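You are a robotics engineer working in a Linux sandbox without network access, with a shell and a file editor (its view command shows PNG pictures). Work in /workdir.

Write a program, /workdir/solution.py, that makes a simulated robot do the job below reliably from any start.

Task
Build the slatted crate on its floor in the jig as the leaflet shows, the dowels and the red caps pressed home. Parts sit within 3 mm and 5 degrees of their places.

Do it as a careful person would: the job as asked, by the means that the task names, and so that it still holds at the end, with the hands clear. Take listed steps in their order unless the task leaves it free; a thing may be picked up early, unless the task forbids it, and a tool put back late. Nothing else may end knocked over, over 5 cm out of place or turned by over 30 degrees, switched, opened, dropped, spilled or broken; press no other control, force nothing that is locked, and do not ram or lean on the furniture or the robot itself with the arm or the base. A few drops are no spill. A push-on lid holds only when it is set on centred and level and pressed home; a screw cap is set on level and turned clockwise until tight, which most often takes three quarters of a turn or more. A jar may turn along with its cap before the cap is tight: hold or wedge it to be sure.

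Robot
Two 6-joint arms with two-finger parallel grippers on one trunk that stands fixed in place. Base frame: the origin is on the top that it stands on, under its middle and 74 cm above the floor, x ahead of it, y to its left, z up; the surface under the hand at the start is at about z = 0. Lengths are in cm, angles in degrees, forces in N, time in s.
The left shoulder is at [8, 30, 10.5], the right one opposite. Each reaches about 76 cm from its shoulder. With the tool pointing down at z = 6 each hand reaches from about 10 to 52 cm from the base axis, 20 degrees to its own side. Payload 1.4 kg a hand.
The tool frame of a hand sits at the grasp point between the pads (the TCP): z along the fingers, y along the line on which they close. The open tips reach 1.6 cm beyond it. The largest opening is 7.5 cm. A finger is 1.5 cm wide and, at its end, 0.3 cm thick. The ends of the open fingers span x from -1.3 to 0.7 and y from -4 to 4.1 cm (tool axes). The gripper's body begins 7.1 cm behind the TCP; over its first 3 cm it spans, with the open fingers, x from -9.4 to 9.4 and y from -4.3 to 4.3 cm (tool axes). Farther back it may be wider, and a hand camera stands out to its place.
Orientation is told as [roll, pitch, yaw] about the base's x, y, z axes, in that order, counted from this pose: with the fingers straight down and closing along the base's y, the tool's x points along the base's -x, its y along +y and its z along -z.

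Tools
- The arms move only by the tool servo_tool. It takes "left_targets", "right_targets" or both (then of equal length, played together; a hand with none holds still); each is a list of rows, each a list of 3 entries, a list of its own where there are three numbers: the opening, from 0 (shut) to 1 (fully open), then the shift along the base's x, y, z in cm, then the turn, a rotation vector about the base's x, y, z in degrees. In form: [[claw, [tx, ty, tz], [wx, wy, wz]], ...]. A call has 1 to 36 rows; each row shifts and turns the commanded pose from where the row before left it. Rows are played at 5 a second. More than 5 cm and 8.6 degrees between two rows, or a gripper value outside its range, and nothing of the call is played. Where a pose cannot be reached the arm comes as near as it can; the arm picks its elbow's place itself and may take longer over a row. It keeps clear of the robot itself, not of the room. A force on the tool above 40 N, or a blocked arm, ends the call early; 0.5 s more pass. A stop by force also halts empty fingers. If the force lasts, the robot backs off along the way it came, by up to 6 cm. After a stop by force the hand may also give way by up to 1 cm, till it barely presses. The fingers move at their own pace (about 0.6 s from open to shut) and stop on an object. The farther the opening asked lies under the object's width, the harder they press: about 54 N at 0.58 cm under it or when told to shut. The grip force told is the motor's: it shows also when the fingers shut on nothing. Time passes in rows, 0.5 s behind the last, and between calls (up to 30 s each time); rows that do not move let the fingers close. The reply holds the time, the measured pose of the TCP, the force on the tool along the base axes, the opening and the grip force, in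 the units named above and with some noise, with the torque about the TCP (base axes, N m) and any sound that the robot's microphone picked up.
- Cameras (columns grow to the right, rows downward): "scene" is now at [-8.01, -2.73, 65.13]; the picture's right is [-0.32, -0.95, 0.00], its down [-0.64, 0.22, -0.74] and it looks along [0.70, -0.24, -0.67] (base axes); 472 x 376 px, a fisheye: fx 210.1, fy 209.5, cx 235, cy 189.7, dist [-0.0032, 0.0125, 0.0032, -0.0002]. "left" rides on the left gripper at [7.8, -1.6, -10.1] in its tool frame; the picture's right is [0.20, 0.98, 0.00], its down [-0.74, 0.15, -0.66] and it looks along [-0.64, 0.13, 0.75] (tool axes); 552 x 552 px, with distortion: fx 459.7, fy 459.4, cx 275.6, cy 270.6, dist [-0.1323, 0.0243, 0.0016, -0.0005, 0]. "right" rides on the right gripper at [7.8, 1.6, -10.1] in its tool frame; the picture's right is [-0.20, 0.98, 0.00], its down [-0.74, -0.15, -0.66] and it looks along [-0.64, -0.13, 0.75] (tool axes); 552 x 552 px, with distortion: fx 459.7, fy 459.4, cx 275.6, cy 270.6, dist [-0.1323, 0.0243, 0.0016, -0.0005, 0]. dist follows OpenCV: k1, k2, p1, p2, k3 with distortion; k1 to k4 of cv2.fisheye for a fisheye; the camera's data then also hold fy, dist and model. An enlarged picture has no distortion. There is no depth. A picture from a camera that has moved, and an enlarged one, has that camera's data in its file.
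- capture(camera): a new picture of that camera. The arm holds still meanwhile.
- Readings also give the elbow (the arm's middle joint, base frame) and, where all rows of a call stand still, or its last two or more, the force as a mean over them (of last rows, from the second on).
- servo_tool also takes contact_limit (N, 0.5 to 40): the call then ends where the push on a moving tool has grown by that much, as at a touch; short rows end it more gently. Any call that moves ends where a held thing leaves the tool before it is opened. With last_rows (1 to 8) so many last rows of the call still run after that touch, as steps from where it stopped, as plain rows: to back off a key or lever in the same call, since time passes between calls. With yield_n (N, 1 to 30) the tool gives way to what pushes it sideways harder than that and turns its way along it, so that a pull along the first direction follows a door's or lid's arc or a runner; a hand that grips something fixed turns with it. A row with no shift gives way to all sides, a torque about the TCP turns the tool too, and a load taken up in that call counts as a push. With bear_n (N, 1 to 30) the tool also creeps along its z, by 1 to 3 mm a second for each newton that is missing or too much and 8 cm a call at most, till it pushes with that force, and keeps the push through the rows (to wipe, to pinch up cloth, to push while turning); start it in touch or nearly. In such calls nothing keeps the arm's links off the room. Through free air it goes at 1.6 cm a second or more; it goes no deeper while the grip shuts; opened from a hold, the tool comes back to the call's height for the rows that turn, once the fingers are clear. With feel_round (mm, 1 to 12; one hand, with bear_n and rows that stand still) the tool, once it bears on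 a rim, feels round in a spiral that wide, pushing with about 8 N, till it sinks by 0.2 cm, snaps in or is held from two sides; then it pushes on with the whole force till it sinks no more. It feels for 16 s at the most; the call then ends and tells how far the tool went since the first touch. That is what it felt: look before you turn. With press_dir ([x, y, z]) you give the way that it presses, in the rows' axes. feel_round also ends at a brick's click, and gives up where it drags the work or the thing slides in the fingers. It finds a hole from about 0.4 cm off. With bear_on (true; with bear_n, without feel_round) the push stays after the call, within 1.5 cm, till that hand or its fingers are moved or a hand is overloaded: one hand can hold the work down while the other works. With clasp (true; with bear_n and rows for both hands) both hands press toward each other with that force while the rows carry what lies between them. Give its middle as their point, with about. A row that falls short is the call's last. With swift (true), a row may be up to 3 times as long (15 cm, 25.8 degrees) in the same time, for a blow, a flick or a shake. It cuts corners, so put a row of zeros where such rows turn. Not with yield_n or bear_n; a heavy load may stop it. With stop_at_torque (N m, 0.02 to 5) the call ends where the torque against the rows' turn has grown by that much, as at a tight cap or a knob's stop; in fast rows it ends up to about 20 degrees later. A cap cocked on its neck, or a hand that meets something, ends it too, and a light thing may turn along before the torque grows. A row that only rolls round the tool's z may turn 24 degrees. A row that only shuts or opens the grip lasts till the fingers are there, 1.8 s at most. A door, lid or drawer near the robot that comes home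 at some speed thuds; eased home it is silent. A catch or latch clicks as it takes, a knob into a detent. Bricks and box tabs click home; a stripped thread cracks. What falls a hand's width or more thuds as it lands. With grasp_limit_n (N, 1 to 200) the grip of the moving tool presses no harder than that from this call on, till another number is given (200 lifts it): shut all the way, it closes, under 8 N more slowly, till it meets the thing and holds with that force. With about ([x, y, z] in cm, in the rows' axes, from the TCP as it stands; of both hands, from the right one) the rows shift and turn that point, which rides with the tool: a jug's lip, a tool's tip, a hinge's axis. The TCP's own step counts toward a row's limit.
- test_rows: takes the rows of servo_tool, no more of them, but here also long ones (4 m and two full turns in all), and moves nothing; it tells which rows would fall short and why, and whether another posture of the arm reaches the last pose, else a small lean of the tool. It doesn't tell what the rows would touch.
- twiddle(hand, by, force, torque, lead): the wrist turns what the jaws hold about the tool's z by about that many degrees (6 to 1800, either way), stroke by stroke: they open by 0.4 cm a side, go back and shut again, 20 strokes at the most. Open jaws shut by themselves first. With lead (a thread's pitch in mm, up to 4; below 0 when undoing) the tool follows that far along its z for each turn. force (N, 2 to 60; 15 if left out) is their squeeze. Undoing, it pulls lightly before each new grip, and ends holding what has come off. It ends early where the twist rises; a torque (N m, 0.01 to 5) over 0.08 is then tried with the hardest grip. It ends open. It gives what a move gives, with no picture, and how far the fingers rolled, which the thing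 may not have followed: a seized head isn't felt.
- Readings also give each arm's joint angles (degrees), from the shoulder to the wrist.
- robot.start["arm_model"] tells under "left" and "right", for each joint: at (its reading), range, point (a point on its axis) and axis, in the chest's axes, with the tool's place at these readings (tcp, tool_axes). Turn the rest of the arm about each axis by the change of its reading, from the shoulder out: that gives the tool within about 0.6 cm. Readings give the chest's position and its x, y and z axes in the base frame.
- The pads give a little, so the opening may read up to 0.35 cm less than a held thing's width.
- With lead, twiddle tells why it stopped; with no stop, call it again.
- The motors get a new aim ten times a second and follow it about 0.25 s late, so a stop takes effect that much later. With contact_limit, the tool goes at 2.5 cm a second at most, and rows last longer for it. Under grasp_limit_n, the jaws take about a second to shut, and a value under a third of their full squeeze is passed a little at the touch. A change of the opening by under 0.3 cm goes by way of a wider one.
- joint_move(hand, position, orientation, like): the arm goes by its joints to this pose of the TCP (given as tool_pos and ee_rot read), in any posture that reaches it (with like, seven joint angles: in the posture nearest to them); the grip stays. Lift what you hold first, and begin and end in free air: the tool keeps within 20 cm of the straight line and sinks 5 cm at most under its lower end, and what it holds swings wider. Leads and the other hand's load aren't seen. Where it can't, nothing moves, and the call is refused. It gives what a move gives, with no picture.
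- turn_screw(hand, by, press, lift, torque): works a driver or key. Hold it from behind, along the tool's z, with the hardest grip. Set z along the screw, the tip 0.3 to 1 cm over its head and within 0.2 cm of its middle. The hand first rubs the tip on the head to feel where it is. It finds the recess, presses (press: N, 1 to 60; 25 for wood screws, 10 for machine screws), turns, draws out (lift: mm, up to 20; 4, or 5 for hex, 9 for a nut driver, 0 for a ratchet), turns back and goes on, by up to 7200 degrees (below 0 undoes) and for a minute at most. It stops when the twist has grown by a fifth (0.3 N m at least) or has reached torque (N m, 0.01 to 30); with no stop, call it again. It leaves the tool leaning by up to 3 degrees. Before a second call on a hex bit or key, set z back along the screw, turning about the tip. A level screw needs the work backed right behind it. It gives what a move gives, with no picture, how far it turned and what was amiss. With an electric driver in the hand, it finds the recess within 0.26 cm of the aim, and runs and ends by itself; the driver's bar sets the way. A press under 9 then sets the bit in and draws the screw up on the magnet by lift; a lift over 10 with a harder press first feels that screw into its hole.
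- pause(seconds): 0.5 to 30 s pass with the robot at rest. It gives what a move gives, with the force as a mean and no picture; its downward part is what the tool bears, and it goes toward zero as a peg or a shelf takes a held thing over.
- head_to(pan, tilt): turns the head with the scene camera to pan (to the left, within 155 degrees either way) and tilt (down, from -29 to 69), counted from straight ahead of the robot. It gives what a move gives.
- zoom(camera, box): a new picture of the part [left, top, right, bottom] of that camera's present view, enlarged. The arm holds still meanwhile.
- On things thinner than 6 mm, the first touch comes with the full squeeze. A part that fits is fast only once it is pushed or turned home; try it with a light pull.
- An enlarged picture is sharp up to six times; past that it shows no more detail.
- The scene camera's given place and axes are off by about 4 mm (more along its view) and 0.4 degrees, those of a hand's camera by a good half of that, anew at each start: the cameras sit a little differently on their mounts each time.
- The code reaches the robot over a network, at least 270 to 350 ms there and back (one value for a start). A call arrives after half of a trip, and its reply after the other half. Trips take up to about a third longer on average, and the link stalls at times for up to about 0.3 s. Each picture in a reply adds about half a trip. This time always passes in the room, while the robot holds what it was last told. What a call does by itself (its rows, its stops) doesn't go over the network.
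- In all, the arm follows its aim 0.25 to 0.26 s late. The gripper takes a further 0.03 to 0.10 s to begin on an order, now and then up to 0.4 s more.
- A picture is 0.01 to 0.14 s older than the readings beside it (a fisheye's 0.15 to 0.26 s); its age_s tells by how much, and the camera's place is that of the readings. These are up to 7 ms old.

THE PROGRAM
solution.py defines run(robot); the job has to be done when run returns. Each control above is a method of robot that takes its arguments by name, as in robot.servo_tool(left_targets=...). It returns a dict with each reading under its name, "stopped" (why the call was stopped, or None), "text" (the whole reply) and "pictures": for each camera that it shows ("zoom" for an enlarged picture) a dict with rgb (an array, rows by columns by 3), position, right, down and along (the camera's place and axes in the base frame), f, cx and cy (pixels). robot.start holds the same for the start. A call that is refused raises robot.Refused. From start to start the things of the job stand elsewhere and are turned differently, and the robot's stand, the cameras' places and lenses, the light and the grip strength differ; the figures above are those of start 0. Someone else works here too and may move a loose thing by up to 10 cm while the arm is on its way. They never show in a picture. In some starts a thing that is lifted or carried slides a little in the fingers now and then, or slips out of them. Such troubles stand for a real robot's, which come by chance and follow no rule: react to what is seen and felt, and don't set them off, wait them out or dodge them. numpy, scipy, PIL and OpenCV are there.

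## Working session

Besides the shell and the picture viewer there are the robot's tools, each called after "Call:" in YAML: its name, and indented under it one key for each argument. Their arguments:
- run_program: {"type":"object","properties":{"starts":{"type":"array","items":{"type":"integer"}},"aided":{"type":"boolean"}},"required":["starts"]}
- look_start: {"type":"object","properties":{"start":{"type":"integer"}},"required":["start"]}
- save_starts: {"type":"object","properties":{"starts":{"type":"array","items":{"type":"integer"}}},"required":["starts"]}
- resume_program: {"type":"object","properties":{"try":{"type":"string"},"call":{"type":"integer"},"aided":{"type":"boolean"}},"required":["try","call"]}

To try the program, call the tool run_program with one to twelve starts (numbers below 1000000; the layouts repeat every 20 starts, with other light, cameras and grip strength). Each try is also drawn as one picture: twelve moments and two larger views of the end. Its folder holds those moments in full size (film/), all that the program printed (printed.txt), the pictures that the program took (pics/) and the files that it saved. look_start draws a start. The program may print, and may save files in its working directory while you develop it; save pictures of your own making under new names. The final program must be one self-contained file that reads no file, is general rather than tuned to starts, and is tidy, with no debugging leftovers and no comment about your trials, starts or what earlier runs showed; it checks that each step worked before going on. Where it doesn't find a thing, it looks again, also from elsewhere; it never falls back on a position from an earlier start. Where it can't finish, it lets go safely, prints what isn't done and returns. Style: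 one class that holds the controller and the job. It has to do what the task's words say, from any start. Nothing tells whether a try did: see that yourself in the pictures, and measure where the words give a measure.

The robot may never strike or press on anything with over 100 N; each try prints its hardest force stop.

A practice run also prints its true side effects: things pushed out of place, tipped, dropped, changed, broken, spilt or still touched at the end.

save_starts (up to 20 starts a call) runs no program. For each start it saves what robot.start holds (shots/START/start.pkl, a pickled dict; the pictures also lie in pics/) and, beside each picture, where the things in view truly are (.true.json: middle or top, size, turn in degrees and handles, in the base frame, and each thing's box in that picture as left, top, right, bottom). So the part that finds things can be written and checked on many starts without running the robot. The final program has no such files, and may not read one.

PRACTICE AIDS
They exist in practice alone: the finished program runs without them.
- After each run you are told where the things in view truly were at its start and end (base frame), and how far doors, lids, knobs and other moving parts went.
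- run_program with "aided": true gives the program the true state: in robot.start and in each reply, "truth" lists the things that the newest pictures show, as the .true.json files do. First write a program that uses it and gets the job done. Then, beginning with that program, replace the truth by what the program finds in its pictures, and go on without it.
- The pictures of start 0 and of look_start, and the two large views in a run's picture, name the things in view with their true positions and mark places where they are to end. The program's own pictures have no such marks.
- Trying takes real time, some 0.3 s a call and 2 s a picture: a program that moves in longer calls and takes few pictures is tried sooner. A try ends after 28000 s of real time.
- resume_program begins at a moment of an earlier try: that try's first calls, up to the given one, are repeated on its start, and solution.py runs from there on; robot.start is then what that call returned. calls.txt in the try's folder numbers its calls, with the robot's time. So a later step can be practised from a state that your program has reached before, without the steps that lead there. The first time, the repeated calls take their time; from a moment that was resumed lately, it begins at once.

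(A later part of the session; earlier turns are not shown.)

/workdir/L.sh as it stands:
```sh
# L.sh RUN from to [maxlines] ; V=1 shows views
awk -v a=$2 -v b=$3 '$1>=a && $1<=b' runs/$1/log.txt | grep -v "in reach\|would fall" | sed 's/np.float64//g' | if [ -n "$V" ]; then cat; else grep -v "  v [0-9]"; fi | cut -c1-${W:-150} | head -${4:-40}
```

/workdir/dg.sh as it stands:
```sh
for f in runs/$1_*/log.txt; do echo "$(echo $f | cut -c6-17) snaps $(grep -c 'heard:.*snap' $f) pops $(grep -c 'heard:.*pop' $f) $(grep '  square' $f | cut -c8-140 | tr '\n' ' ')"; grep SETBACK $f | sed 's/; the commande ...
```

View /workdir/v/a.png

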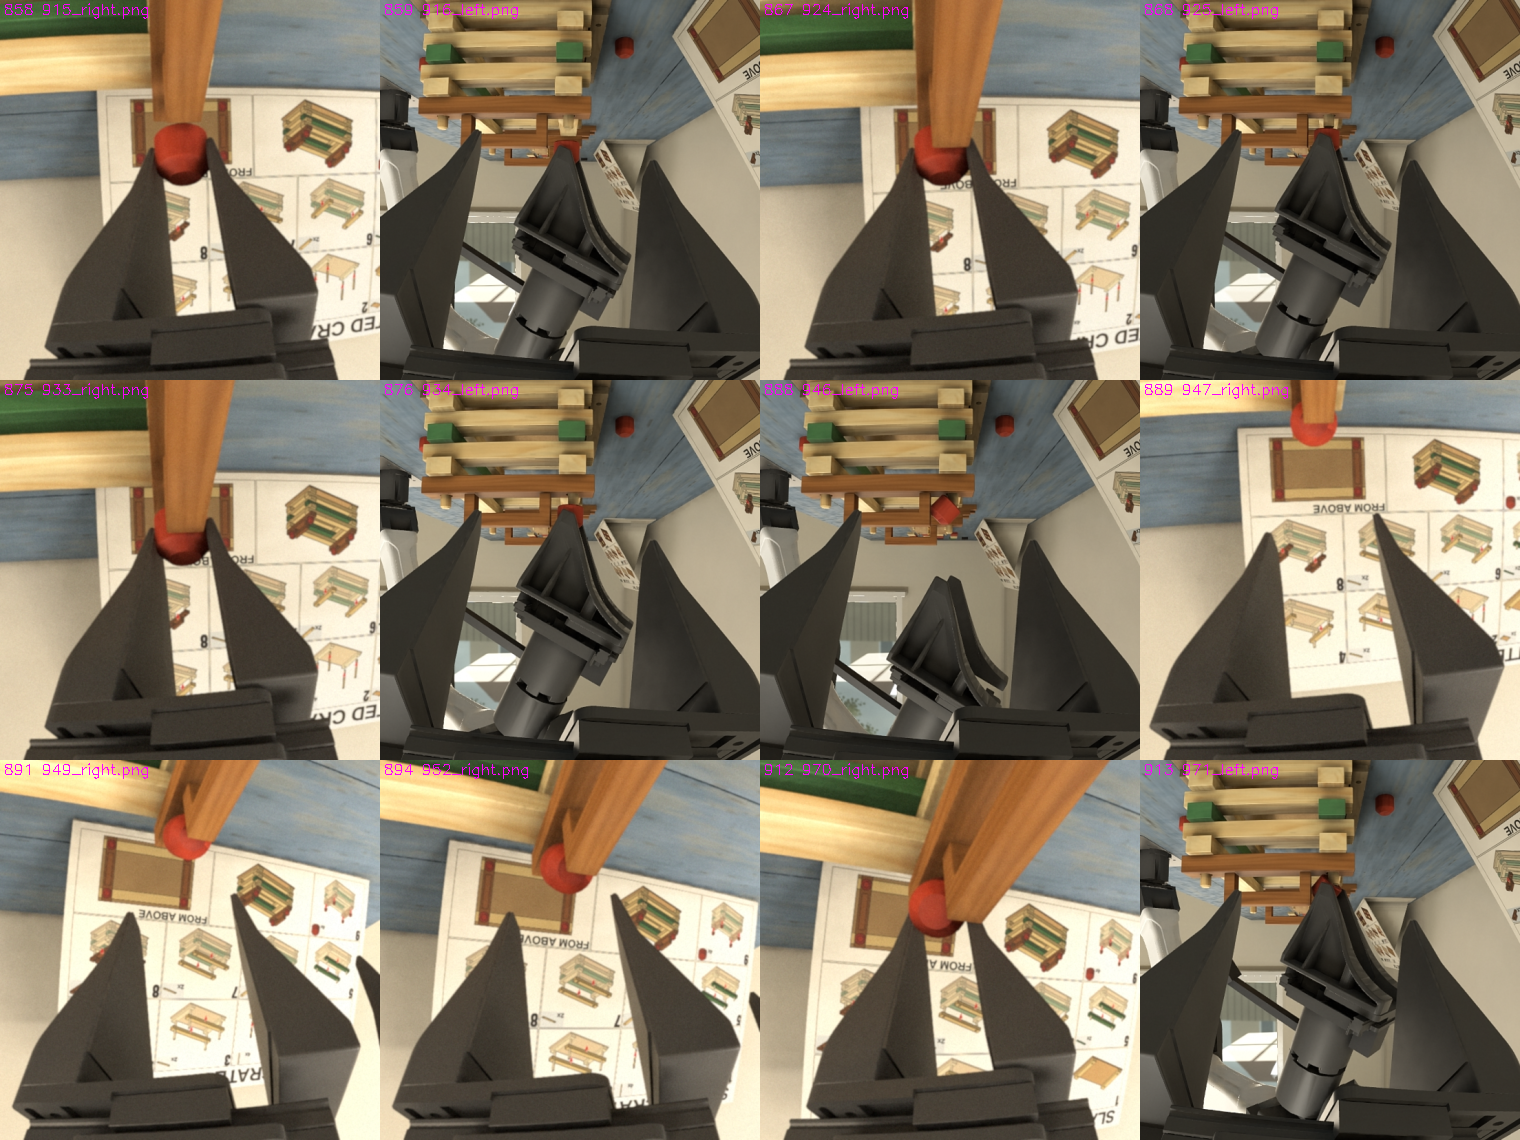

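```bash
cd /workdir; cat src/b_parts.py | sed -n 1,138p; for r in 030 031 032 033 034 035 036; do sh dg.sh $r 0 2>/dev/null| awk '{printf "%s:%s ", substr($1,10), $3}'; echo; done
```

```text
# ---------------------------------------------------------------- the kit
# A bar's frame is in the middle of its slat, x along it. The floor's is between
# its four holes, level with their mouths. Dowels and caps have theirs at the foot.

SLAT_HALF_WIDTH, SLAT_THICK = 1.2, 1.6
DOWEL_LENGTH, DOWEL_RADIUS, DOWEL_DEPTH = 12.4, 0.5, 1.6
CAP_HEIGHT, CAP_RADIUS, CAP_DEPTH = 2.1, 1.2, 1.2
SNAP_TRAVEL, HOLE_PLAY = 0.4, 0.05
FLOOR_TOP, RACK_FOOT, RACK_TOP = 2.8, 0.6, 3.2
DOWEL_TOP = DOWEL_LENGTH - DOWEL_DEPTH
SOCKETS = np.array([[6.0, 10, 0], [6, -10, 0], [-6, 10, 0], [-6, -10, 0]])
LONG_SIDES, SHORT_SIDES = [[0, 1], [2, 3]], [[0, 2], [1, 3]]
EDGE_ROUNDING = np.array([[0.01, 0.01, 0.09], [-0.01, -0.01, -0.01]])
LAYERS = ["long", "short", "green", "short", "long", "handle"]


def leaflet():
    """The places of the parts, in the order in which they are fitted."""
    steps = [("dowel", [socket], 0.0, -DOWEL_DEPTH) for socket in range(len(SOCKETS))]
    for layer, kind in enumerate(LAYERS):
        steps += [(kind, side, DOWEL_TOP, layer * SLAT_THICK) for side in (SHORT_SIDES if layer % 2 else LONG_SIDES)]
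    steps += [("cap", [socket], DOWEL_TOP, DOWEL_TOP - CAP_DEPTH) for socket in range(len(SOCKETS))]
    return [Record(kind=kind, sockets=at, mouth=mouth, level=level, part=None) for kind, at, mouth, level in steps]


def edge_marks(a, b, spacing=0.7, inset=0.25, most=22):
    """Points along an edge, short of its ends, each with the edge's direction."""
    a, b = np.array(a, float), np.array(b, float)
    along = unit(b - a)
    count = int(np.clip(size(b - a) / spacing, 4, most))
    return np.c_[np.linspace(a + inset * along, b - inset * along, count), np.tile(along, (count, 1))]


def box_balls(low, high):
    """Points along a box's edges, and balls that fill it."""
    low, high = np.array(low, float), np.array(high, float)
    points = lattice(low, high, 0.81)
    on_edge = (np.isclose(points, low) | np.isclose(points, high)).sum(1) > 1
    radius = (high - low).min() / 2
    return np.r_[balls_at(points[on_edge], 0.0), balls_at(lattice(low + radius, high - radius, 1.5), radius)]


def box_shape(name, colour, boxes, holes=(), reach=0.0, plain=()):
    """A part made of boxes; holes are (centre, radius, 1 in a top face or -1 in a bottom face)."""
    edges = []
    for low, high in boxes:
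        span = np.array([low, high]) + EDGE_ROUNDING
        for axis, first, second in itertools.product(range(3), (0, 1), (0, 1)):
            u, v = (axis + 1) % 3, (axis + 2) % 3
            ends = span.copy()
            ends[:, u], ends[:, v] = span[first, u], span[second, v]
            normals = np.eye(3)[[u, v]] * [[2 * first - 1], [2 * second - 1]]
            edges.append(Record(marks=edge_marks(*ends), normals=normals, widths=(span[1] - span[0])[[v, u]]))
    boxes = list(boxes) + list(plain)
    label = name if len(boxes) > 1 else name + " slat"
    return Record(name=name, label=label, colour=colour, edges=edges, holes=holes, rings=None, reach=reach,
                  solid=np.concatenate([block(*box) for box in boxes]),
                  hull=np.concatenate([corners(*box) for box in boxes]),
                  balls=np.concatenate([box_balls(*box) for box in boxes]))


def bar_shape(name, colour, reach, extra=(), plain=()):
    half = np.array([reach + 2, SLAT_HALF_WIDTH, SLAT_THICK / 2])
    holes = [(np.array([end * reach, 0, face * half[2]]), 0.54, face) for face in (1, -1) for end in (1, -1)]
    return box_shape(name, colour, [(-half, half), *extra], holes, reach, plain)


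def round_shape(name, colour, profile):
    """A turned part, from its radius at each height."""
    rings = np.concatenate([circle(32) * radius + height * EZ for height, radius in profile])
    top, radius = np.max(profile, 0)
    if top > 4 * radius:
        balls = balls_at(lattice((0, 0, 0.4), (0, 0, top - 0.4), 0.4), radius)
    else:
        balls = balls_at(np.r_[rings[::2], rings[::4] * [0.5, 0.5, 1], [[0, 0, 0], [0, 0, top]]], 0.0)
    return Record(name=name, label=name, colour=colour, edges=[], holes=(), rings=rings, reach=0.0,
                  solid=column(radius, 0, top), hull=rings[::4], balls=balls)


BATTENS = [((-8, y - 1.2, -1.6), (8, y + 1.2, 0)) for y in (-10, 10)]
SHAPES = {shape.name: shape for shape in [
    bar_shape("long", "wood", 10.0),
    bar_shape("green", "green", 10.0),
    bar_shape("short", "wood", 6.0),
    bar_shape("handle", "brown", 6.0, [((-4, -0.7, 2.6), (4, 0.7, 3.8))],
              [((-4, -0.7, 0.8), (-2.8, 0.7, 2.6)), ((2.8, -0.7, 0.8), (4, 0.7, 2.6))]),
    round_shape("dowel", "wood", [(0, 0.39), (0.11, DOWEL_RADIUS), (12.29, DOWEL_RADIUS), (DOWEL_LENGTH, 0.39)]),
    round_shape("cap", "red", [(0, CAP_RADIUS), (1.5, CAP_RADIUS), (CAP_HEIGHT, 0.6)]),
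    box_shape("floor", "wood", BATTENS, [(socket, 0.52, 1) for socket in SOCKETS],
              plain=[((-8, -12, -2.2), (8, 12, -1.62))]),
]}
JIG_BOXES = [((-10.2, -14.2, -2.8), (10.2, 14.2, -2.25)),
             ((8.2, -8.8, -2.2), (9.8, 8.8, -0.9)), ((-9.8, -8.8, -2.2), (-8.2, 8.8, -0.9)),
             ((-4.5, 12.2, -2.2), (4.5, 13.8, -0.9)), ((-4.5, -13.8, -2.2), (4.5, -12.2, -0.9))]
RACK_BOX, RACK_HOLES = ((-9.6, -1.8, 0), (9.6, 1.8, RACK_TOP)), np.array([-7.5, -2.5, 2.5, 7.5])
FINGER_OUTLINE = [(-1.91, 0, 0), (-0.49, 0, 1.54), (0.62, 0, 1.54), (0.62, 0.28, 1.54), (0.62, 0.55, 0)]


def finger_outline():
    """The edges of the open fingers that their own camera sees against the room."""
    line = np.array(FINGER_OUTLINE) + FULL_GAP / 2 * EY
    return [edge_marks(a * flip, b * flip, 0.25, 0.08)
            for flip in ([1, 1, 1], [1, -1, 1]) for a, b in zip(line, line[1:])]


def outline(shape, eye, focal):
    """The edges of a part that face the eye (in the part's frame), each as rows of point and direction."""
    if shape.rings is not None:
        return round_outline(shape.rings, eye)
    lines = []
    for edge in shape.edges:
        sight = eye - edge.marks[:, :3]
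        pixels = sight @ edge.normals.T * edge.widths * focal / (sight ** 2).sum(1, keepdims=True)
        narrow, wide = pixels.min(1), pixels.max(1)
        lines.append(edge.marks[(wide > 3) & ((narrow < 0) | (narrow > 3.5))])
    for centre, radius, face in shape.holes:
        if unit(eye - centre)[2] * face > 0.3:
            lines.append(np.c_[centre + radius * circle(16), np.cross(EZ, circle(16))])
    return lines


def round_outline(rings, eye):
    sight = unit(rings.mean(0) - eye)
    across = unit(np.cross(sight, EZ + 1e-3 * EX))
    rays = rings - eye
    flat = rays @ np.array([across, np.cross(sight, across)]).T / (rays @ sight)[:, None]
    rim = rings[ConvexHull(flat).vertices]
    lines, ends = [], []
    for a, b in zip(rim, np.roll(rim, -1, 0)):
        if size(b - a) > 1:
            lines.append(edge_marks(a, b, 0.26, 0.15, 46))
        else:
            ends.append(np.r_[(a + b) / 2, unit(b - a)])
    ends = np.array(ends)
    upper = ends[:, 2] > rings[:, 2].max() / 2
    return lines + [ends[upper], ends[~upper]]

601:8 603:7 604:3 606:3 608:8 609:8 611:8 612:8 614:4 615:7 618:8 619:8 
.tx:pops 
.tx:pops 
701:0 703:0 708:0 719:0 723:0 
701:8 703:8 704:8 706:7 707:8 708:8 709:8 712:8 713:8 714:8 717:8 719:8 
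714:0 
800:8 802:8 803:8 804:8 805:8 806:8 810:4 811:8 814:8 815:8 816:8 818:8 
```

```bash
cd /workdir; cat src/e_grips.py; grep -h "pick .* cap \[" runs/03[0-6]_*/log.txt | awk '{for(i=1;i<=NF;i++) if($i=="pitch/roll"){s=$(i+1); if(s=="[")s=$(i+2); gsub(/\[/,"",s)}; z=$0; sub(/\].*/,"",z); n=split(z,a," "); print (a[n]>5?"regrip":"table"), int(s/5+0.5)*5}' | sort | uniq -c
```

```text
# ---------------------------------------------------------------- ways to hold the parts
# A hold is the pose of the tool in the frame of the part.

TIP_CLEARANCE = 0.3
PRESS_PITCH = 10.4 * DEG                                          # a push straight down then runs through the wrist
PITCHES = np.array([-25, -15, -5, 3, 10, 15, 20, 25, 30, 35, 40]) * DEG
SLIGHT_LEANS = [(-6, 0), (6, 0)]                                  # the tool's roll and skew against a bar, in degrees
STEEP_LEANS = SLIGHT_LEANS + [(-12, 0), (12, 0)]
ALL_LEANS = STEEP_LEANS + [(-17, 0), (17, 0), *itertools.product((-10, -5, 0, 5, 10), (-32, -20, 20, 32))]
SWEEPS = [(5, 2.0), (10, 2.0), (15, 1.7), (22, 1.1), (30, 0.8),   # a slat's tilt, and how far its end passes a cap
          (5, 1.2), (12, 1.2), (5, 0.6), (12, 0.6), (22, 0.6)]
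RAKES = [(side, *sweep) for side in (1, -1) for sweep in SWEEPS] + [(0, tilt, SLAT_HALF_WIDTH) for tilt in (3, 8, 14)]


def skimming(T, gap, level):
    """The tool pose moved up or down until its lowest fingertip is just clear of a level."""
    return shifted(T, (level + TIP_CLEARANCE - carry(T, gripper("left", gap).tips)[:, 2].min()) * EZ)


def middle_of(shape):
    return (shape.hull.min(0) + shape.hull.max(0)) / 2


def is_fallen(shape, T):
    """Whether a part in this pose lies on its side or on its head."""
    return T[2, 2] < (abs(T[2, 1]) if shape.reach else 0.7)


def is_sideways(hold):
    """Whether the fingers are on a part's top and underside, as is no good for fitting it."""
    return abs(hold[2, 1]) > 0.7


def width_in(shape, hold):
    return round(np.ptp(shape.hull[:, 2 if is_sideways(hold) else 1]), 1)


def holds(shape, T):
    """The holds of a part that lies in this pose, each with its cost, the best first."""
    found = fallen_holds(shape, T) if is_fallen(shape, T) else upright_holds(shape)
    return sorted(found, key=lambda entry: entry[0])


def upright_holds(shape):
    for pitch in np.r_[PITCHES, np.array([46, 53, 60]) * DEG] if shape.name == "dowel" else PITCHES:
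        cost = abs(pitch - PRESS_PITCH) / (20 * DEG)
        if shape.name == "dowel":
            for extra, height in ((0, 8.2), (0.7, 10.3)):
                yield 2 * min(cost, 0.75 + cost / 4) + extra, aimed((0, 0, height), 0, pitch)
        elif shape.name == "cap":
            yield 2 * cost, skimming(aimed((-math.sin(pitch), 0, 0), 0, pitch), 2.4, 0.1)
        else:
            for along in np.arange(-shape.reach, shape.reach + 1, 2):
                T = aimed((along - math.sin(pitch), 0, 0), 0, pitch)
                yield cost + (along / 3.5) ** 2, skimming(T, 2.4, -SLAT_THICK / 2)


def fallen_holds(shape, T):
    """Holds from above on a fallen part. They cost the less, the more they come from its top."""
    if shape.reach:
        length, up = EX, max((EY, -EY, -EZ), key=lambda axis: T[2, :3] @ axis)
    elif T[2, 2] < -0.7:
        length, up = EX, -EZ
    else:
        length, up = EZ, unit(T[2, :3] * [1, 1, 0])
    for way, pitch in itertools.product((length, -length), np.r_[-40 * DEG, -33 * DEG, PITCHES]):
        lying = pose(np.array([way, np.cross(up, way), up]).T, middle_of(shape))
        half = carry(inverse(lying), shape.hull).max(0)
        offsets = {"dowel": (2.5, 4.2), "cap": ()}.get(shape.name, (2.5, shape.reach))
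        for along in (0, *offsets, *np.negative(offsets)):
            tool = aimed((along - math.sin(pitch), 0, 0), 0, pitch)
            hold = lying @ skimming(tool, 2.4, -half[2] - 0.22 * (shape.name == "dowel"))
            if shape.name == "dowel":
                yield 5 - abs(along) / 2 + 2 * hold[2, 2] * np.sign(along * way[2]), hold
            else:
                yield 3 + abs(along) / 3 + 3 * hold[2, 2] + abs(pitch - PRESS_PITCH) / 2, hold


def alike(shape, T):
    """The poses in which a part, with the same side up, looks as in this one."""
    count = 2 if shape.reach else 24
    return [T @ hinge(2, 2 * math.pi * k / count) for k in range(count)]


def turned_over(shape, T):
    return T @ hinge(0, math.pi, 2 * middle_of(shape))


def grasps(shape, T, hold, leans):
    """Tool poses, with their costs, from which the fingers close to about this hold.

    A bar may be taken with the tool rolled or skewed, which reaches farther but holds it less surely.
    """
    poses = [T] if is_fallen(shape, T) and T[2, 2] > -0.7 else alike(shape, T)
    found = [(0.0, U @ hold) for U in poses]
    if is_fallen(shape, T):
        length = T[:3, 0 if shape.reach else 2]
        pads = carry(T @ hold, EZ)
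        level = max(carry(T @ hold, gripper("left", 2.4).tips)[:, 2].min() - TIP_CLEARANCE, -0.2)
        for roll in (-16, -8, 8, 16):
            tool = pose(turn(length * roll * DEG), pads) @ shifted(T @ hold, -pads)
            found.append((abs(roll) / 6, skimming(tool, width_in(shape, hold) + 1.2, level)))
    elif shape.reach:
        for U, (roll, skew) in itertools.product(poses, leans):
            lean = hinge(2, skew * DEG, hold[:3, 3] + hold[:3, 2]) @ hinge(0, roll * DEG)
            level = -SLAT_THICK / 2 - abs(roll) / 150
            tool = skimming(lean @ pose(hold[:3, :3], -hold[:3, 2]), 7.0 if skew else 3.6, level)
            found.append((abs(roll) / 4 + abs(skew) / 6, U @ tool))
    return found


def letting_go(shape, hold):
    """The pose over the table's origin in which to let go of a part: as near to lying as the hand's bulk allows."""
    axis, body = unit(np.cross(EZ, hold[:3, 2])), gripper("left", width_in(shape, hold) + 1.0)
    if shape.reach:
        axis = np.sign(axis) * (np.abs(axis) == np.abs(axis).max())
    poses = [pose(turn(axis * tilt * DEG)) for tilt in range(0, 180, 3)]
    if shape.name == "dowel":
        poses = [hinge(1, tilt * DEG) @ hinge(2, -heading(hold[:3, 2])) for tilt in (90, *range(-90, 0, 3))]
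    for T in poses:
        level = min(carry(T, shape.hull)[:, 2].min(), carry(T @ hold, body.tips)[:, 2].min())
        if carry(T @ hold, body.bulges)[:, 2].min() > level + 0.6 + 4 * (1 - T[2, 2]).clip(0, 0.2):
            break
    return shifted(T, -carry(T, middle_of(shape)) * [1, 1, 0] - level * EZ)


def strain(arm, q):
    """The cost of a posture near the joints' stops, with a stretched elbow or with a twisted wrist."""
    return (max(0.0, 1.6 - joint_room(arm, q) / (5 * DEG)) + max(0.0, 3.2 - q[2] / (20 * DEG))
            + abs(q[4] - math.pi / 2) + abs(q[5]) / 2)


def bar_pose(shape, here, there, end, roll=0.0):
    """The pose of a bar whose hole at this end opens underneath at here, the other toward there."""
    x = unit(here - there) * end
    y = unit(np.cross(EZ, x))
    R = turn(roll * x) @ np.array([x, y, np.cross(x, y)]).T
    return pose(R, here - R @ (end * shape.reach, 0, -SLAT_THICK / 2))


def descent(T, *rises):
    """The track that comes straight down toward a pose, through these heights over it."""
    return [shifted(T, rise * EZ) for rise in rises]


def stroke(shape, start, end, side, tilt, overhang):
    """The track of a tilted slat that pushes a cap from start to end, with a side (1, -1) or its low end (0)."""
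    way = unit(end - start)
    T = hinge(2, heading(-way) + side * math.pi / 2) @ hinge(1, -tilt)
    corner = carry(T, (-shape.reach - 2, side * SLAT_HALF_WIDTH, -SLAT_THICK / 2))
    T = shifted(T, overhang * side * np.cross(EZ, way) - CAP_RADIUS * way + 0.35 * EZ - corner)
    behind = start - 0.9 * way
    return [shifted(T, p) for p in (behind + 3 * EZ, *np.linspace(behind, end, 4), end - 1.5 * way + 2.5 * EZ)]


def upright(T, p):
    """The pose at p that differs least from T while its z axis points up."""
    axis = np.cross(T[:3, 2], EZ)
    return pose(turn(unit(axis) * math.atan2(size(axis), T[2, 2])) @ T[:3, :3], p)
      7 regrip 10
      4 regrip 20
      3 table -10
      5 table -20
      1 table 0
     77 table 10
     33 table 15
     11 table 20
      5 table 25
      3 table 30
      4 table 40
```

```bash
cd /workdir; for f in runs/03[0-6]_*/log.txt; do awk -v f=$f '/pick .* cap \[/{z=$0; sub(/\].*/,"",z); n=split(z,a," "); if(a[n]>5){print substr(f,6,12), prev; print "    ", feed; print "    ", ent, "|", up, "|", pr; print "    ", home}; prev=$0; pr=""} /feed/{feed=$0} /entered/{ent=$0} /upright/{up=$0} / press /{pr=$2" "$3" "$4} /home/{home=$0}' $f; done | sed 's/np.float64//g; s/cost.*pitch/pitch/; s/ q \[.*//' | cut -c1-140
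```

```text
030_start601 980 pick right cap [18.4 10.5  0. ] pitch/roll [25.  0.]
     1008   feed [0.5 0.3 0.1] [-5.6, -6.4, -4.7]
     1009   entered 1 [ 0.8  0.2 -4.7] | 1012   upright [ 0.5 -0.1] | 
     1018   home [(0.77), (0.75), (0.83)] [0.6 0.1 2.8] [0.6 0.1 2.8]
030_start603 1023 pick left cap [ 31.1 -21.2   0.1] pitch/roll [29.9  0. ]
     1049   feed [-0.3  0.4  0.1] [0.2, 0.2, 2.0]
     1050   entered 2 [ 0.4 -0.3 -4.8] | 1053   upright [-0.4 -0.8] | 
     1060   home [(0.72), (0.77), (0.68)] [0.3 0.1 3.2] [0.3 0.2 3.3]
030_start612 929 pick left cap [ 21.4 -13.3   0. ] pitch/roll [25. -0.]
     969   feed [ 0.7 -1.4 -0.9] [-5.6, 5.5, -4.7]
     970   entered 0 [ 1.6 -0.9 -5.5] | 973   upright [ 0.5 -1.6] | 
     981   home [(0.83), (0.78), (0.65)] [ 0.2 -0.3  3. ] [ 0.2 -0.2  3.1]
034_start701 966 pick right cap [18.5 10.5  0. ] pitch/roll [25.  0.]
     991   feed [0.5 0.2 0.6] [-0.6, 0.3, 1.5]
     992   entered 1 [ 0.6 -0.6 -4.5] | 995   upright [-0.8 -0.8] | 
     1002   home [(0.75), (0.7), (0.79)] [0.4 0.3 2.9] [0.5 0.3 2.9]
034_start703 1126 pick right cap [51.2 -3.2  0.1] pitch/roll [30. -0.]
     1157   feed [ 0.4  0.3 -0.4] [-3.1, -6.5, -3.0]
     1158   entered 2 [-0.1  0.9 -5.8] | 1161   upright [0.4 0.9] | 
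     1168   home [(0.78), (0.71), (0.81)] [0.7 0.1 3. ] [0.8 0.2 3.1]
034_start703 1190 pick right cap [ 28.1 -15.9   0. ] pitch/roll [40.  0.]
     1215   feed [-0.6 -0.4 -0.2] [-0.8, -0.4, 0.4]
     1216   entered 3 [-0.6 -0.1 -5.2] | 1219   upright [0.3 0.4] | 
     1226   home [(0.73), (0.83)] [0.9 0.3 3.2] [0.9 0.3 3.2]
034_start704 1090 pick left cap [17.1 34.9  0. ] pitch/roll [-15.   0.]
     1117   feed [0.3 0.4 0.6] [-0.3, -0.1, 1.3]
     1118   entered 3 [-0.2  0.5 -4.3] | 1121   upright [-0.1  0.5] | 
     1127   home [None, (0.7), (0.61)] [ 0.8 -1.3  3.3] [ 0.9 -1.1  3.5]
034_start712 916 pick left cap [ 16.7 -19.1   0. ] pitch/roll [25. -0.]
     947   feed [ 0.8 -0.5  0.1] [-0.7, -0.4, 1.5]
     948   entered 0 [ 1.4 -0.6 -4.5] | 951   upright [-1.  -0.5] | 
     959   home [(0.84), (0.7), (0.64)] [-0.1 -0.3  4.3] [ 0.  -0.2  4.5]
036_start803 1044 pick right cap [51.1 -3.1  0.1] pitch/roll [30. -0.]
     1087   feed [-0.4 -1.1 -0.4] [0.8, -1.4, 1.9]
     1088   entered 2 [ 0.3 -0.8 -5.9] | 1091   upright [0.8 2.6] | 
     1103   home [(0.79), (0.68), (0.71)] [0.4 0.6 2.8] [0.5 0.7 2.9]
036_start803 1122 pick right cap [ 28.  -15.9   0. ] pitch/roll [40.  0.]
     1148   feed [-0.4 -0.2 -0.1] [-0.4, 0.5, 2.1]
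     1149   entered 3 [-0.9  0.1 -5.4] | 1152   upright [-0.7  1.1] | 
     1160   home [(0.72), (0.79)] [0.7 0.4 3. ] [0.7 0.5 3.1]
036_start804 1043 pick left cap [17.2 36.1  0. ] pitch/roll [-15.   0.]
     1071   feed [-0.2  0.2 -0.3] [-0.4, 0.9, 1.0]
     1072   entered 3 [-0.2  0.2 -5. ] | 1075   upright [-0.4 -0.5] | 
     1081   home [None, (0.71), (0.71)] [-0.3 -0.   2.6] [-0.2 -0.   2.7]
```

```bash
cd /workdir; for r in 030_start603 030_start615 034_start706; do echo $r; awk '/ fit \[/{if(k!="" && !s) print k, " -> ", pr, "|", home; k=""; if($0~/dowel|cap/){k=$1" "$3" "$4; s=0}} /heard:.*snap/{s=1} / press /{pr=$0} /home/{home=$0} END{if(k!=""&&!s)print k,pr,home}' runs/$r/log.txt | sed 's/np.float64//g' | cut -c1-220; done; cat src/l_move.py | sed -n 1,110p
```

```text
030_start603
992 [('cap', [2],  ->  982   press 17 True 0.32 [-0.5 -0.6 -4.8] [1.7, 0.7, 14.1] | 992   home [None, (0.58), None] [ 0.7  0.1 -0.5] [ 0.7  0.2 -0.5]
1081 [('cap', [3],  ->  1073   press 17 True -0.12 [ 0.9  1.1 -2.4] [-0.4, 0.0, 15.0] | 1081   home [(0.47), (0.44)] [ 0.2  0.3 -0.3] [ 0.2  0.3 -0.3]
1135 [('cap', [3],  ->  1073   press 17 True -0.12 [ 0.9  1.1 -2.4] [-0.4, 0.0, 15.0] | 1081   home [(0.47), (0.44)] [ 0.2  0.3 -0.3] [ 0.2  0.3 -0.3]
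1163 [('cap', [3],  ->  1073   press 17 True -0.12 [ 0.9  1.1 -2.4] [-0.4, 0.0, 15.0] | 1081   home [(0.47), (0.44)] [ 0.2  0.3 -0.3] [ 0.2  0.3 -0.3]
1187 [('cap', [3],  ->  1073   press 17 True -0.12 [ 0.9  1.1 -2.4] [-0.4, 0.0, 15.0] | 1081   home [(0.47), (0.44)] [ 0.2  0.3 -0.3] [ 0.2  0.3 -0.3]
1218 [('cap', [3],  ->  1073   press 17 True -0.12 [ 0.9  1.1 -2.4] [-0.4, 0.0, 15.0] | 1081   home [(0.47), (0.44)] [ 0.2  0.3 -0.3] [ 0.2  0.3 -0.3]
1246 [('cap', [3],  ->  1073   press 17 True -0.12 [ 0.9  1.1 -2.4] [-0.4, 0.0, 15.0] | 1081   home [(0.47), (0.44)] [ 0.2  0.3 -0.3] [ 0.2  0.3 -0.3]
1258 [('cap', [3],  ->  1073   press 17 True -0.12 [ 0.9  1.1 -2.4] [-0.4, 0.0, 15.0] | 1081   home [(0.47), (0.44)] [ 0.2  0.3 -0.3] [ 0.2  0.3 -0.3]
1290 [('cap', [3], 1073   press 17 True -0.12 [ 0.9  1.1 -2.4] [-0.4, 0.0, 15.0] 1081   home [(0.47), (0.44)] [ 0.2  0.3 -0.3] [ 0.2  0.3 -0.3]
030_start615
1121 [('cap', [2],  ->  1111   press 17 True 0.13 [ 0.6 -0.7 -5.6] [2.2, 0.1, 15.2] | 1121   home [None, (0.4), None] [-0.   0.4 -0.3] [ 0.1  0.4 -0.2]
1210 [('cap', [3],  ->  1184   press 17 True 0.19 [-0.6 -0.8 -3.1] [-3.3, -1.6, 14.2] | 1194   home [(0.54), (0.6), None] [ 0.1  0.1 -0.3] [ 0.1  0.2 -0.3]
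1226 [('cap', [3],  ->  1184   press 17 True 0.19 [-0.6 -0.8 -3.1] [-3.3, -1.6, 14.2] | 1194   home [(0.54), (0.6), None] [ 0.1  0.1 -0.3] [ 0.1  0.2 -0.3]
1243 [('cap', [3],  ->  1184   press 17 True 0.19 [-0.6 -0.8 -3.1] [-3.3, -1.6, 14.2] | 1194   home [(0.54), (0.6), None] [ 0.1  0.1 -0.3] [ 0.1  0.2 -0.3]
1258 [('cap', [3],  ->  1184   press 17 True 0.19 [-0.6 -0.8 -3.1] [-3.3, -1.6, 14.2] | 1194   home [(0.54), (0.6), None] [ 0.1  0.1 -0.3] [ 0.1  0.2 -0.3]
1273 [('cap', [3],  ->  1184   press 17 True 0.19 [-0.6 -0.8 -3.1] [-3.3, -1.6, 14.2] | 1194   home [(0.54), (0.6), None] [ 0.1  0.1 -0.3] [ 0.1  0.2 -0.3]
1288 [('cap', [3],  ->  1184   press 17 True 0.19 [-0.6 -0.8 -3.1] [-3.3, -1.6, 14.2] | 1194   home [(0.54), (0.6), None] [ 0.1  0.1 -0.3] [ 0.1  0.2 -0.3]
1303 [('cap', [3],  ->  1184   press 17 True 0.19 [-0.6 -0.8 -3.1] [-3.3, -1.6, 14.2] | 1194   home [(0.54), (0.6), None] [ 0.1  0.1 -0.3] [ 0.1  0.2 -0.3]
1318 [('cap', [3], 1184   press 17 True 0.19 [-0.6 -0.8 -3.1] [-3.3, -1.6, 14.2] 1194   home [(0.54), (0.6), None] [ 0.1  0.1 -0.3] [ 0.1  0.2 -0.3]
034_start706
1093 [('cap', [3],  ->  1080   press 17 True 0.13 [ 0.2 -0.3 -4.7] [1.3, -1.6, 15.0] | 1093   home [(0.65), (0.52), (0.52)] [0.7 0.4 0.2] [0.7 0.4 0.2]
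1093 [('cap', [3],  ->  1080   press 17 True 0.13 [ 0.2 -0.3 -4.7] [1.3, -1.6, 15.0] | 1093   home [(0.65), (0.52), (0.52)] [0.7 0.4 0.2] [0.7 0.4 0.2]
1094 [('cap', [3],  ->  1080   press 17 True 0.13 [ 0.2 -0.3 -4.7] [1.3, -1.6, 15.0] | 1093   home [(0.65), (0.52), (0.52)] [0.7 0.4 0.2] [0.7 0.4 0.2]
1095 [('cap', [3],  ->  1080   press 17 True 0.13 [ 0.2 -0.3 -4.7] [1.3, -1.6, 15.0] | 1093   home [(0.65), (0.52), (0.52)] [0.7 0.4 0.2] [0.7 0.4 0.2]
1096 [('cap', [3],  ->  1080   press 17 True 0.13 [ 0.2 -0.3 -4.7] [1.3, -1.6, 15.0] | 1093   home [(0.65), (0.52), (0.52)] [0.7 0.4 0.2] [0.7 0.4 0.2]
1097 [('cap', [3],  ->  1080   press 17 True 0.13 [ 0.2 -0.3 -4.7] [1.3, -1.6, 15.0] | 1093   home [(0.65), (0.52), (0.52)] [0.7 0.4 0.2] [0.7 0.4 0.2]
1098 [('cap', [3],  ->  1080   press 17 True 0.13 [ 0.2 -0.3 -4.7] [1.3, -1.6, 15.0] | 1093   home [(0.65), (0.52), (0.52)] [0.7 0.4 0.2] [0.7 0.4 0.2]
1099 [('cap', [3], 1080   press 17 True 0.13 [ 0.2 -0.3 -4.7] [1.3, -1.6, 15.0] 1093   home [(0.65), (0.52), (0.52)] [0.7 0.4 0.2] [0.7 0.4 0.2]
    # ------------------------------------------------------------ moving the arms

    def ask(self, control, **arguments):
        try:
            reply = getattr(self.robot, control)(**arguments)
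        except self.robot.Refused as refusal:
            raise RuntimeError(f"{control} was refused: {refusal}") from None
        if "left_tool_pos" in reply:
            self.reading = reply
        heard = str(reply.get("heard"))
        self.snapped = (self.snapped or "snap" in heard) and "pop" not in heard
        return reply

    def read_arm(self, arm):
        q = joints_for(arm.told, self.told_pose(arm.hand))
        self.note_joints(arm, np.delete(self.reading[arm.hand + "_joint angles"], 2) * DEG if q is None else q)
        arm.gap = self.reading[arm.hand + "_finger_gap"]

    def play(self, arm, commands, back_off=True):
        """Sends commanded poses as rows. A call that is cut short is a setback; from a limit the arm backs off."""
        commands = [T for A, B in zip([arm.command] + commands, commands) for T in straight(A, B, 4.9, 8.4 * DEG)]
        for first in range(0, len(commands), 36):
            poses = [arm.command] + commands[first:first + 36]
            rows = [servo_row(arm.opening, A, B) for A, B in zip(poses, poses[1:])]
            reply = self.ask("servo_tool", **{arm.hand + "_targets": rows})
            self.read_arm(arm)
            arm.command = poses[-1]
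            if reply["stopped"] or "approached as far" in reply["text"]:
                arm.command = self.told_pose(arm.hand)
                if back_off and not reply["stopped"]:
                    reached = np.argmin([size((T - arm.command)[:3, 3]) for T in poses])
                    self.play(arm, poses[max(reached - 1, 0)::-1][:3], back_off=False)
                raise RuntimeError(f"the {arm.hand} arm stopped ({reply['stopped'] or 'out of reach'})")

    def allows(self, arm, T, gap, spare=0.0):
        """Whether the robot lets the tool take a pose, with this much to spare; near its own body it is asked."""
        links = body_poses(arm, joints_for(arm, T))
        solid = np.r_[placed(gripper(arm.hand, gap).solid, links[6]), arm_solid(links)[3:]]
        if min(clearance(solid, stand_balls()), clearance(solid[:-3], own_balls(links)[:-3])) > 4.5:
            return True
        inward = min(((foot - T[:3, 3]) * [1, 1, 0] for foot in FOOT.values()), key=size)
        q = joints_for(arm, shifted(T, spare * unit(inward) - 0.3 * EZ))
        if q is None:
            return False
        row = servo_row(gap, arm.command, tool_pose(arm.told, q - arm.offset))
        answer = self.ask("test_rows", **{arm.hand + "_targets": [row]})["text"]
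        in_the_way = "the other arm" in answer and not self.is_parked(self.arms[OTHER[arm.hand]])
        return in_the_way or "no clear posture" not in answer

    def set_fingers(self, arm, opening):
        arm.opening = min(opening, FULL_GAP)
        self.play(arm, [arm.command] * 2)

    def follow(self, arm, path, learn=0.3):
        """Goes through true joint angles, one set a row, and learns this share of what the tool misses at the end.

        A moving joint is led by its play and friction. One that rests is held in the middle of both.
        """
        last, sense, commands = self.true_joints(arm), np.zeros(6), []
        for q in path:
            going = np.abs(q - last) > LEAST_STEP
            sense, last = np.where(going, np.sign(q - last), sense), np.where(going, q, last)
            aim = within_stops(arm.told, q - self.error_map(arm, q, sense) @ self.state[arm.at], 0.7 * DEG)
            commands.append(tool_pose(arm.told, aim + FRICTION_LAG * sense))
        self.play(arm, commands + 2 * commands[-1:])
        self.moves.append((arm.hand, len(path), learn, self.n, sense, aim, aim + FRICTION_LAG * sense, arm.q))  #DEV
        links = link_poses(arm.told, arm.q)
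        H = np.linalg.inv(twist_map(inverse(links[6])) @ joint_twists(arm, links))[sense != 0] * COMMAND_SPREAD
        miss = H.T @ np.linalg.solve(H @ H.T + (0.03 * DEG) ** 2 * np.eye(len(H)), (arm.q - aim)[sense != 0])
        arm.command = arm.command @ small(learn * COMMAND_SPREAD * miss / max(1, size(miss) / 4))

    def glide(self, arm, T, pace=1.0, learn=0.3):
        """Moves the tool straight to a pose, by about this many cm a row, easing in at the end."""
        poses = straight(self.where(arm), T, pace, 3 * pace * DEG)
        if len(poses) > 1 and pace > 0.5:
            poses[-1:] = straight(poses[-2], T, pace / 2.5)
        path = [joints_for(arm, U) for U in poses]
        if any(q is None or joint_room(arm, q) < -2.5 * DEG for q in path):
            raise RuntimeError(f"the {arm.hand} arm can't get there")
        self.follow(arm, [eased(arm, q) for q in path], learn)

    def nudge(self, arm, point, target, learn=0.4):
        """Takes a point of the tool frame to a target close by. The soft wrist rests; the stiff joints do it."""
        q = self.true_joints(arm)
        rows = int(size(target - carry(self.where(arm), point)) / 0.3) + 1
        self.follow(arm, np.linspace(q, reaching(arm, q, point, target), rows + 1)[1:], learn)

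    def settle(self, arm, point, target, tolerance=0.045):
        for _ in range(5):
            if size((target - carry(self.where(arm), point)) * [1, 1, 0.4]) < tolerance:
                break
            self.nudge(arm, point, target)

    def travel(self, arm, goal, opening=None):
        """Goes to joint angles by a path that is clear of everything, if need be after parking the other arm."""
        opening = arm.opening if opening is None else opening
        self.make_way(arm, [goal])
        for margin, guesses in ((2.0, 15), (1.4, 30), (1.3, 60), (0.7, 100)):
            if guesses > 30 and goal is not PARKED:
                self.park(self.arms[OTHER[arm.hand]])
            stations = self.route(arm, goal, arm.gap if arm.load else max(arm.gap, opening), margin, guesses)
            if stations is not None:
                return self.go_along(arm, stations, opening)
        raise RuntimeError(f"there is no clear path for the {arm.hand} arm")

    def go_along(self, arm, stations, opening):
        """Goes from one set of joint angles to the next, slowly at the bends."""
        path = np.concatenate([*np.linspace(stations[:-1], stations[1:], 30, endpoint=False, axis=1), stations[-1:]])
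        poses = np.array([tool_pose(arm, q) for q in path])
        steps = np.array([as_step(inverse(A) @ B) for A, B in zip(poses, poses[1:])])
```

```bash
cd /workdir; python - <<'E'
import cv2,numpy as np
d='runs/038_start900/pics/'
import glob
ims=[]
for n,box in (('916_left',(230,130)),('925_left',(230,130)),('934_left',(230,130)),('946_left',(230,130))):
    im=cv2.imread(d+n+'.png')[box[1]:box[1]+110,box[0]-10:box[0]+100]; im=cv2.resize(im,(380,380),interpolation=cv2.INTER_CUBIC); im=np.clip(im*1.5,0,255).astype('uint8'); ims.append(im)
for n in ('917_zoom','926_zoom','935_zoom','945_zoom'):
    im=cv2.imread(d+n+'.png'); ims.append(cv2.resize(im,(380,380),interpolation=cv2.INTER_AREA))
cv2.imwrite('v/a.png',np.vstack([np.hstack(ims[:4]),np.hstack(ims[4:])]))
E
```

```text
(no output)
```

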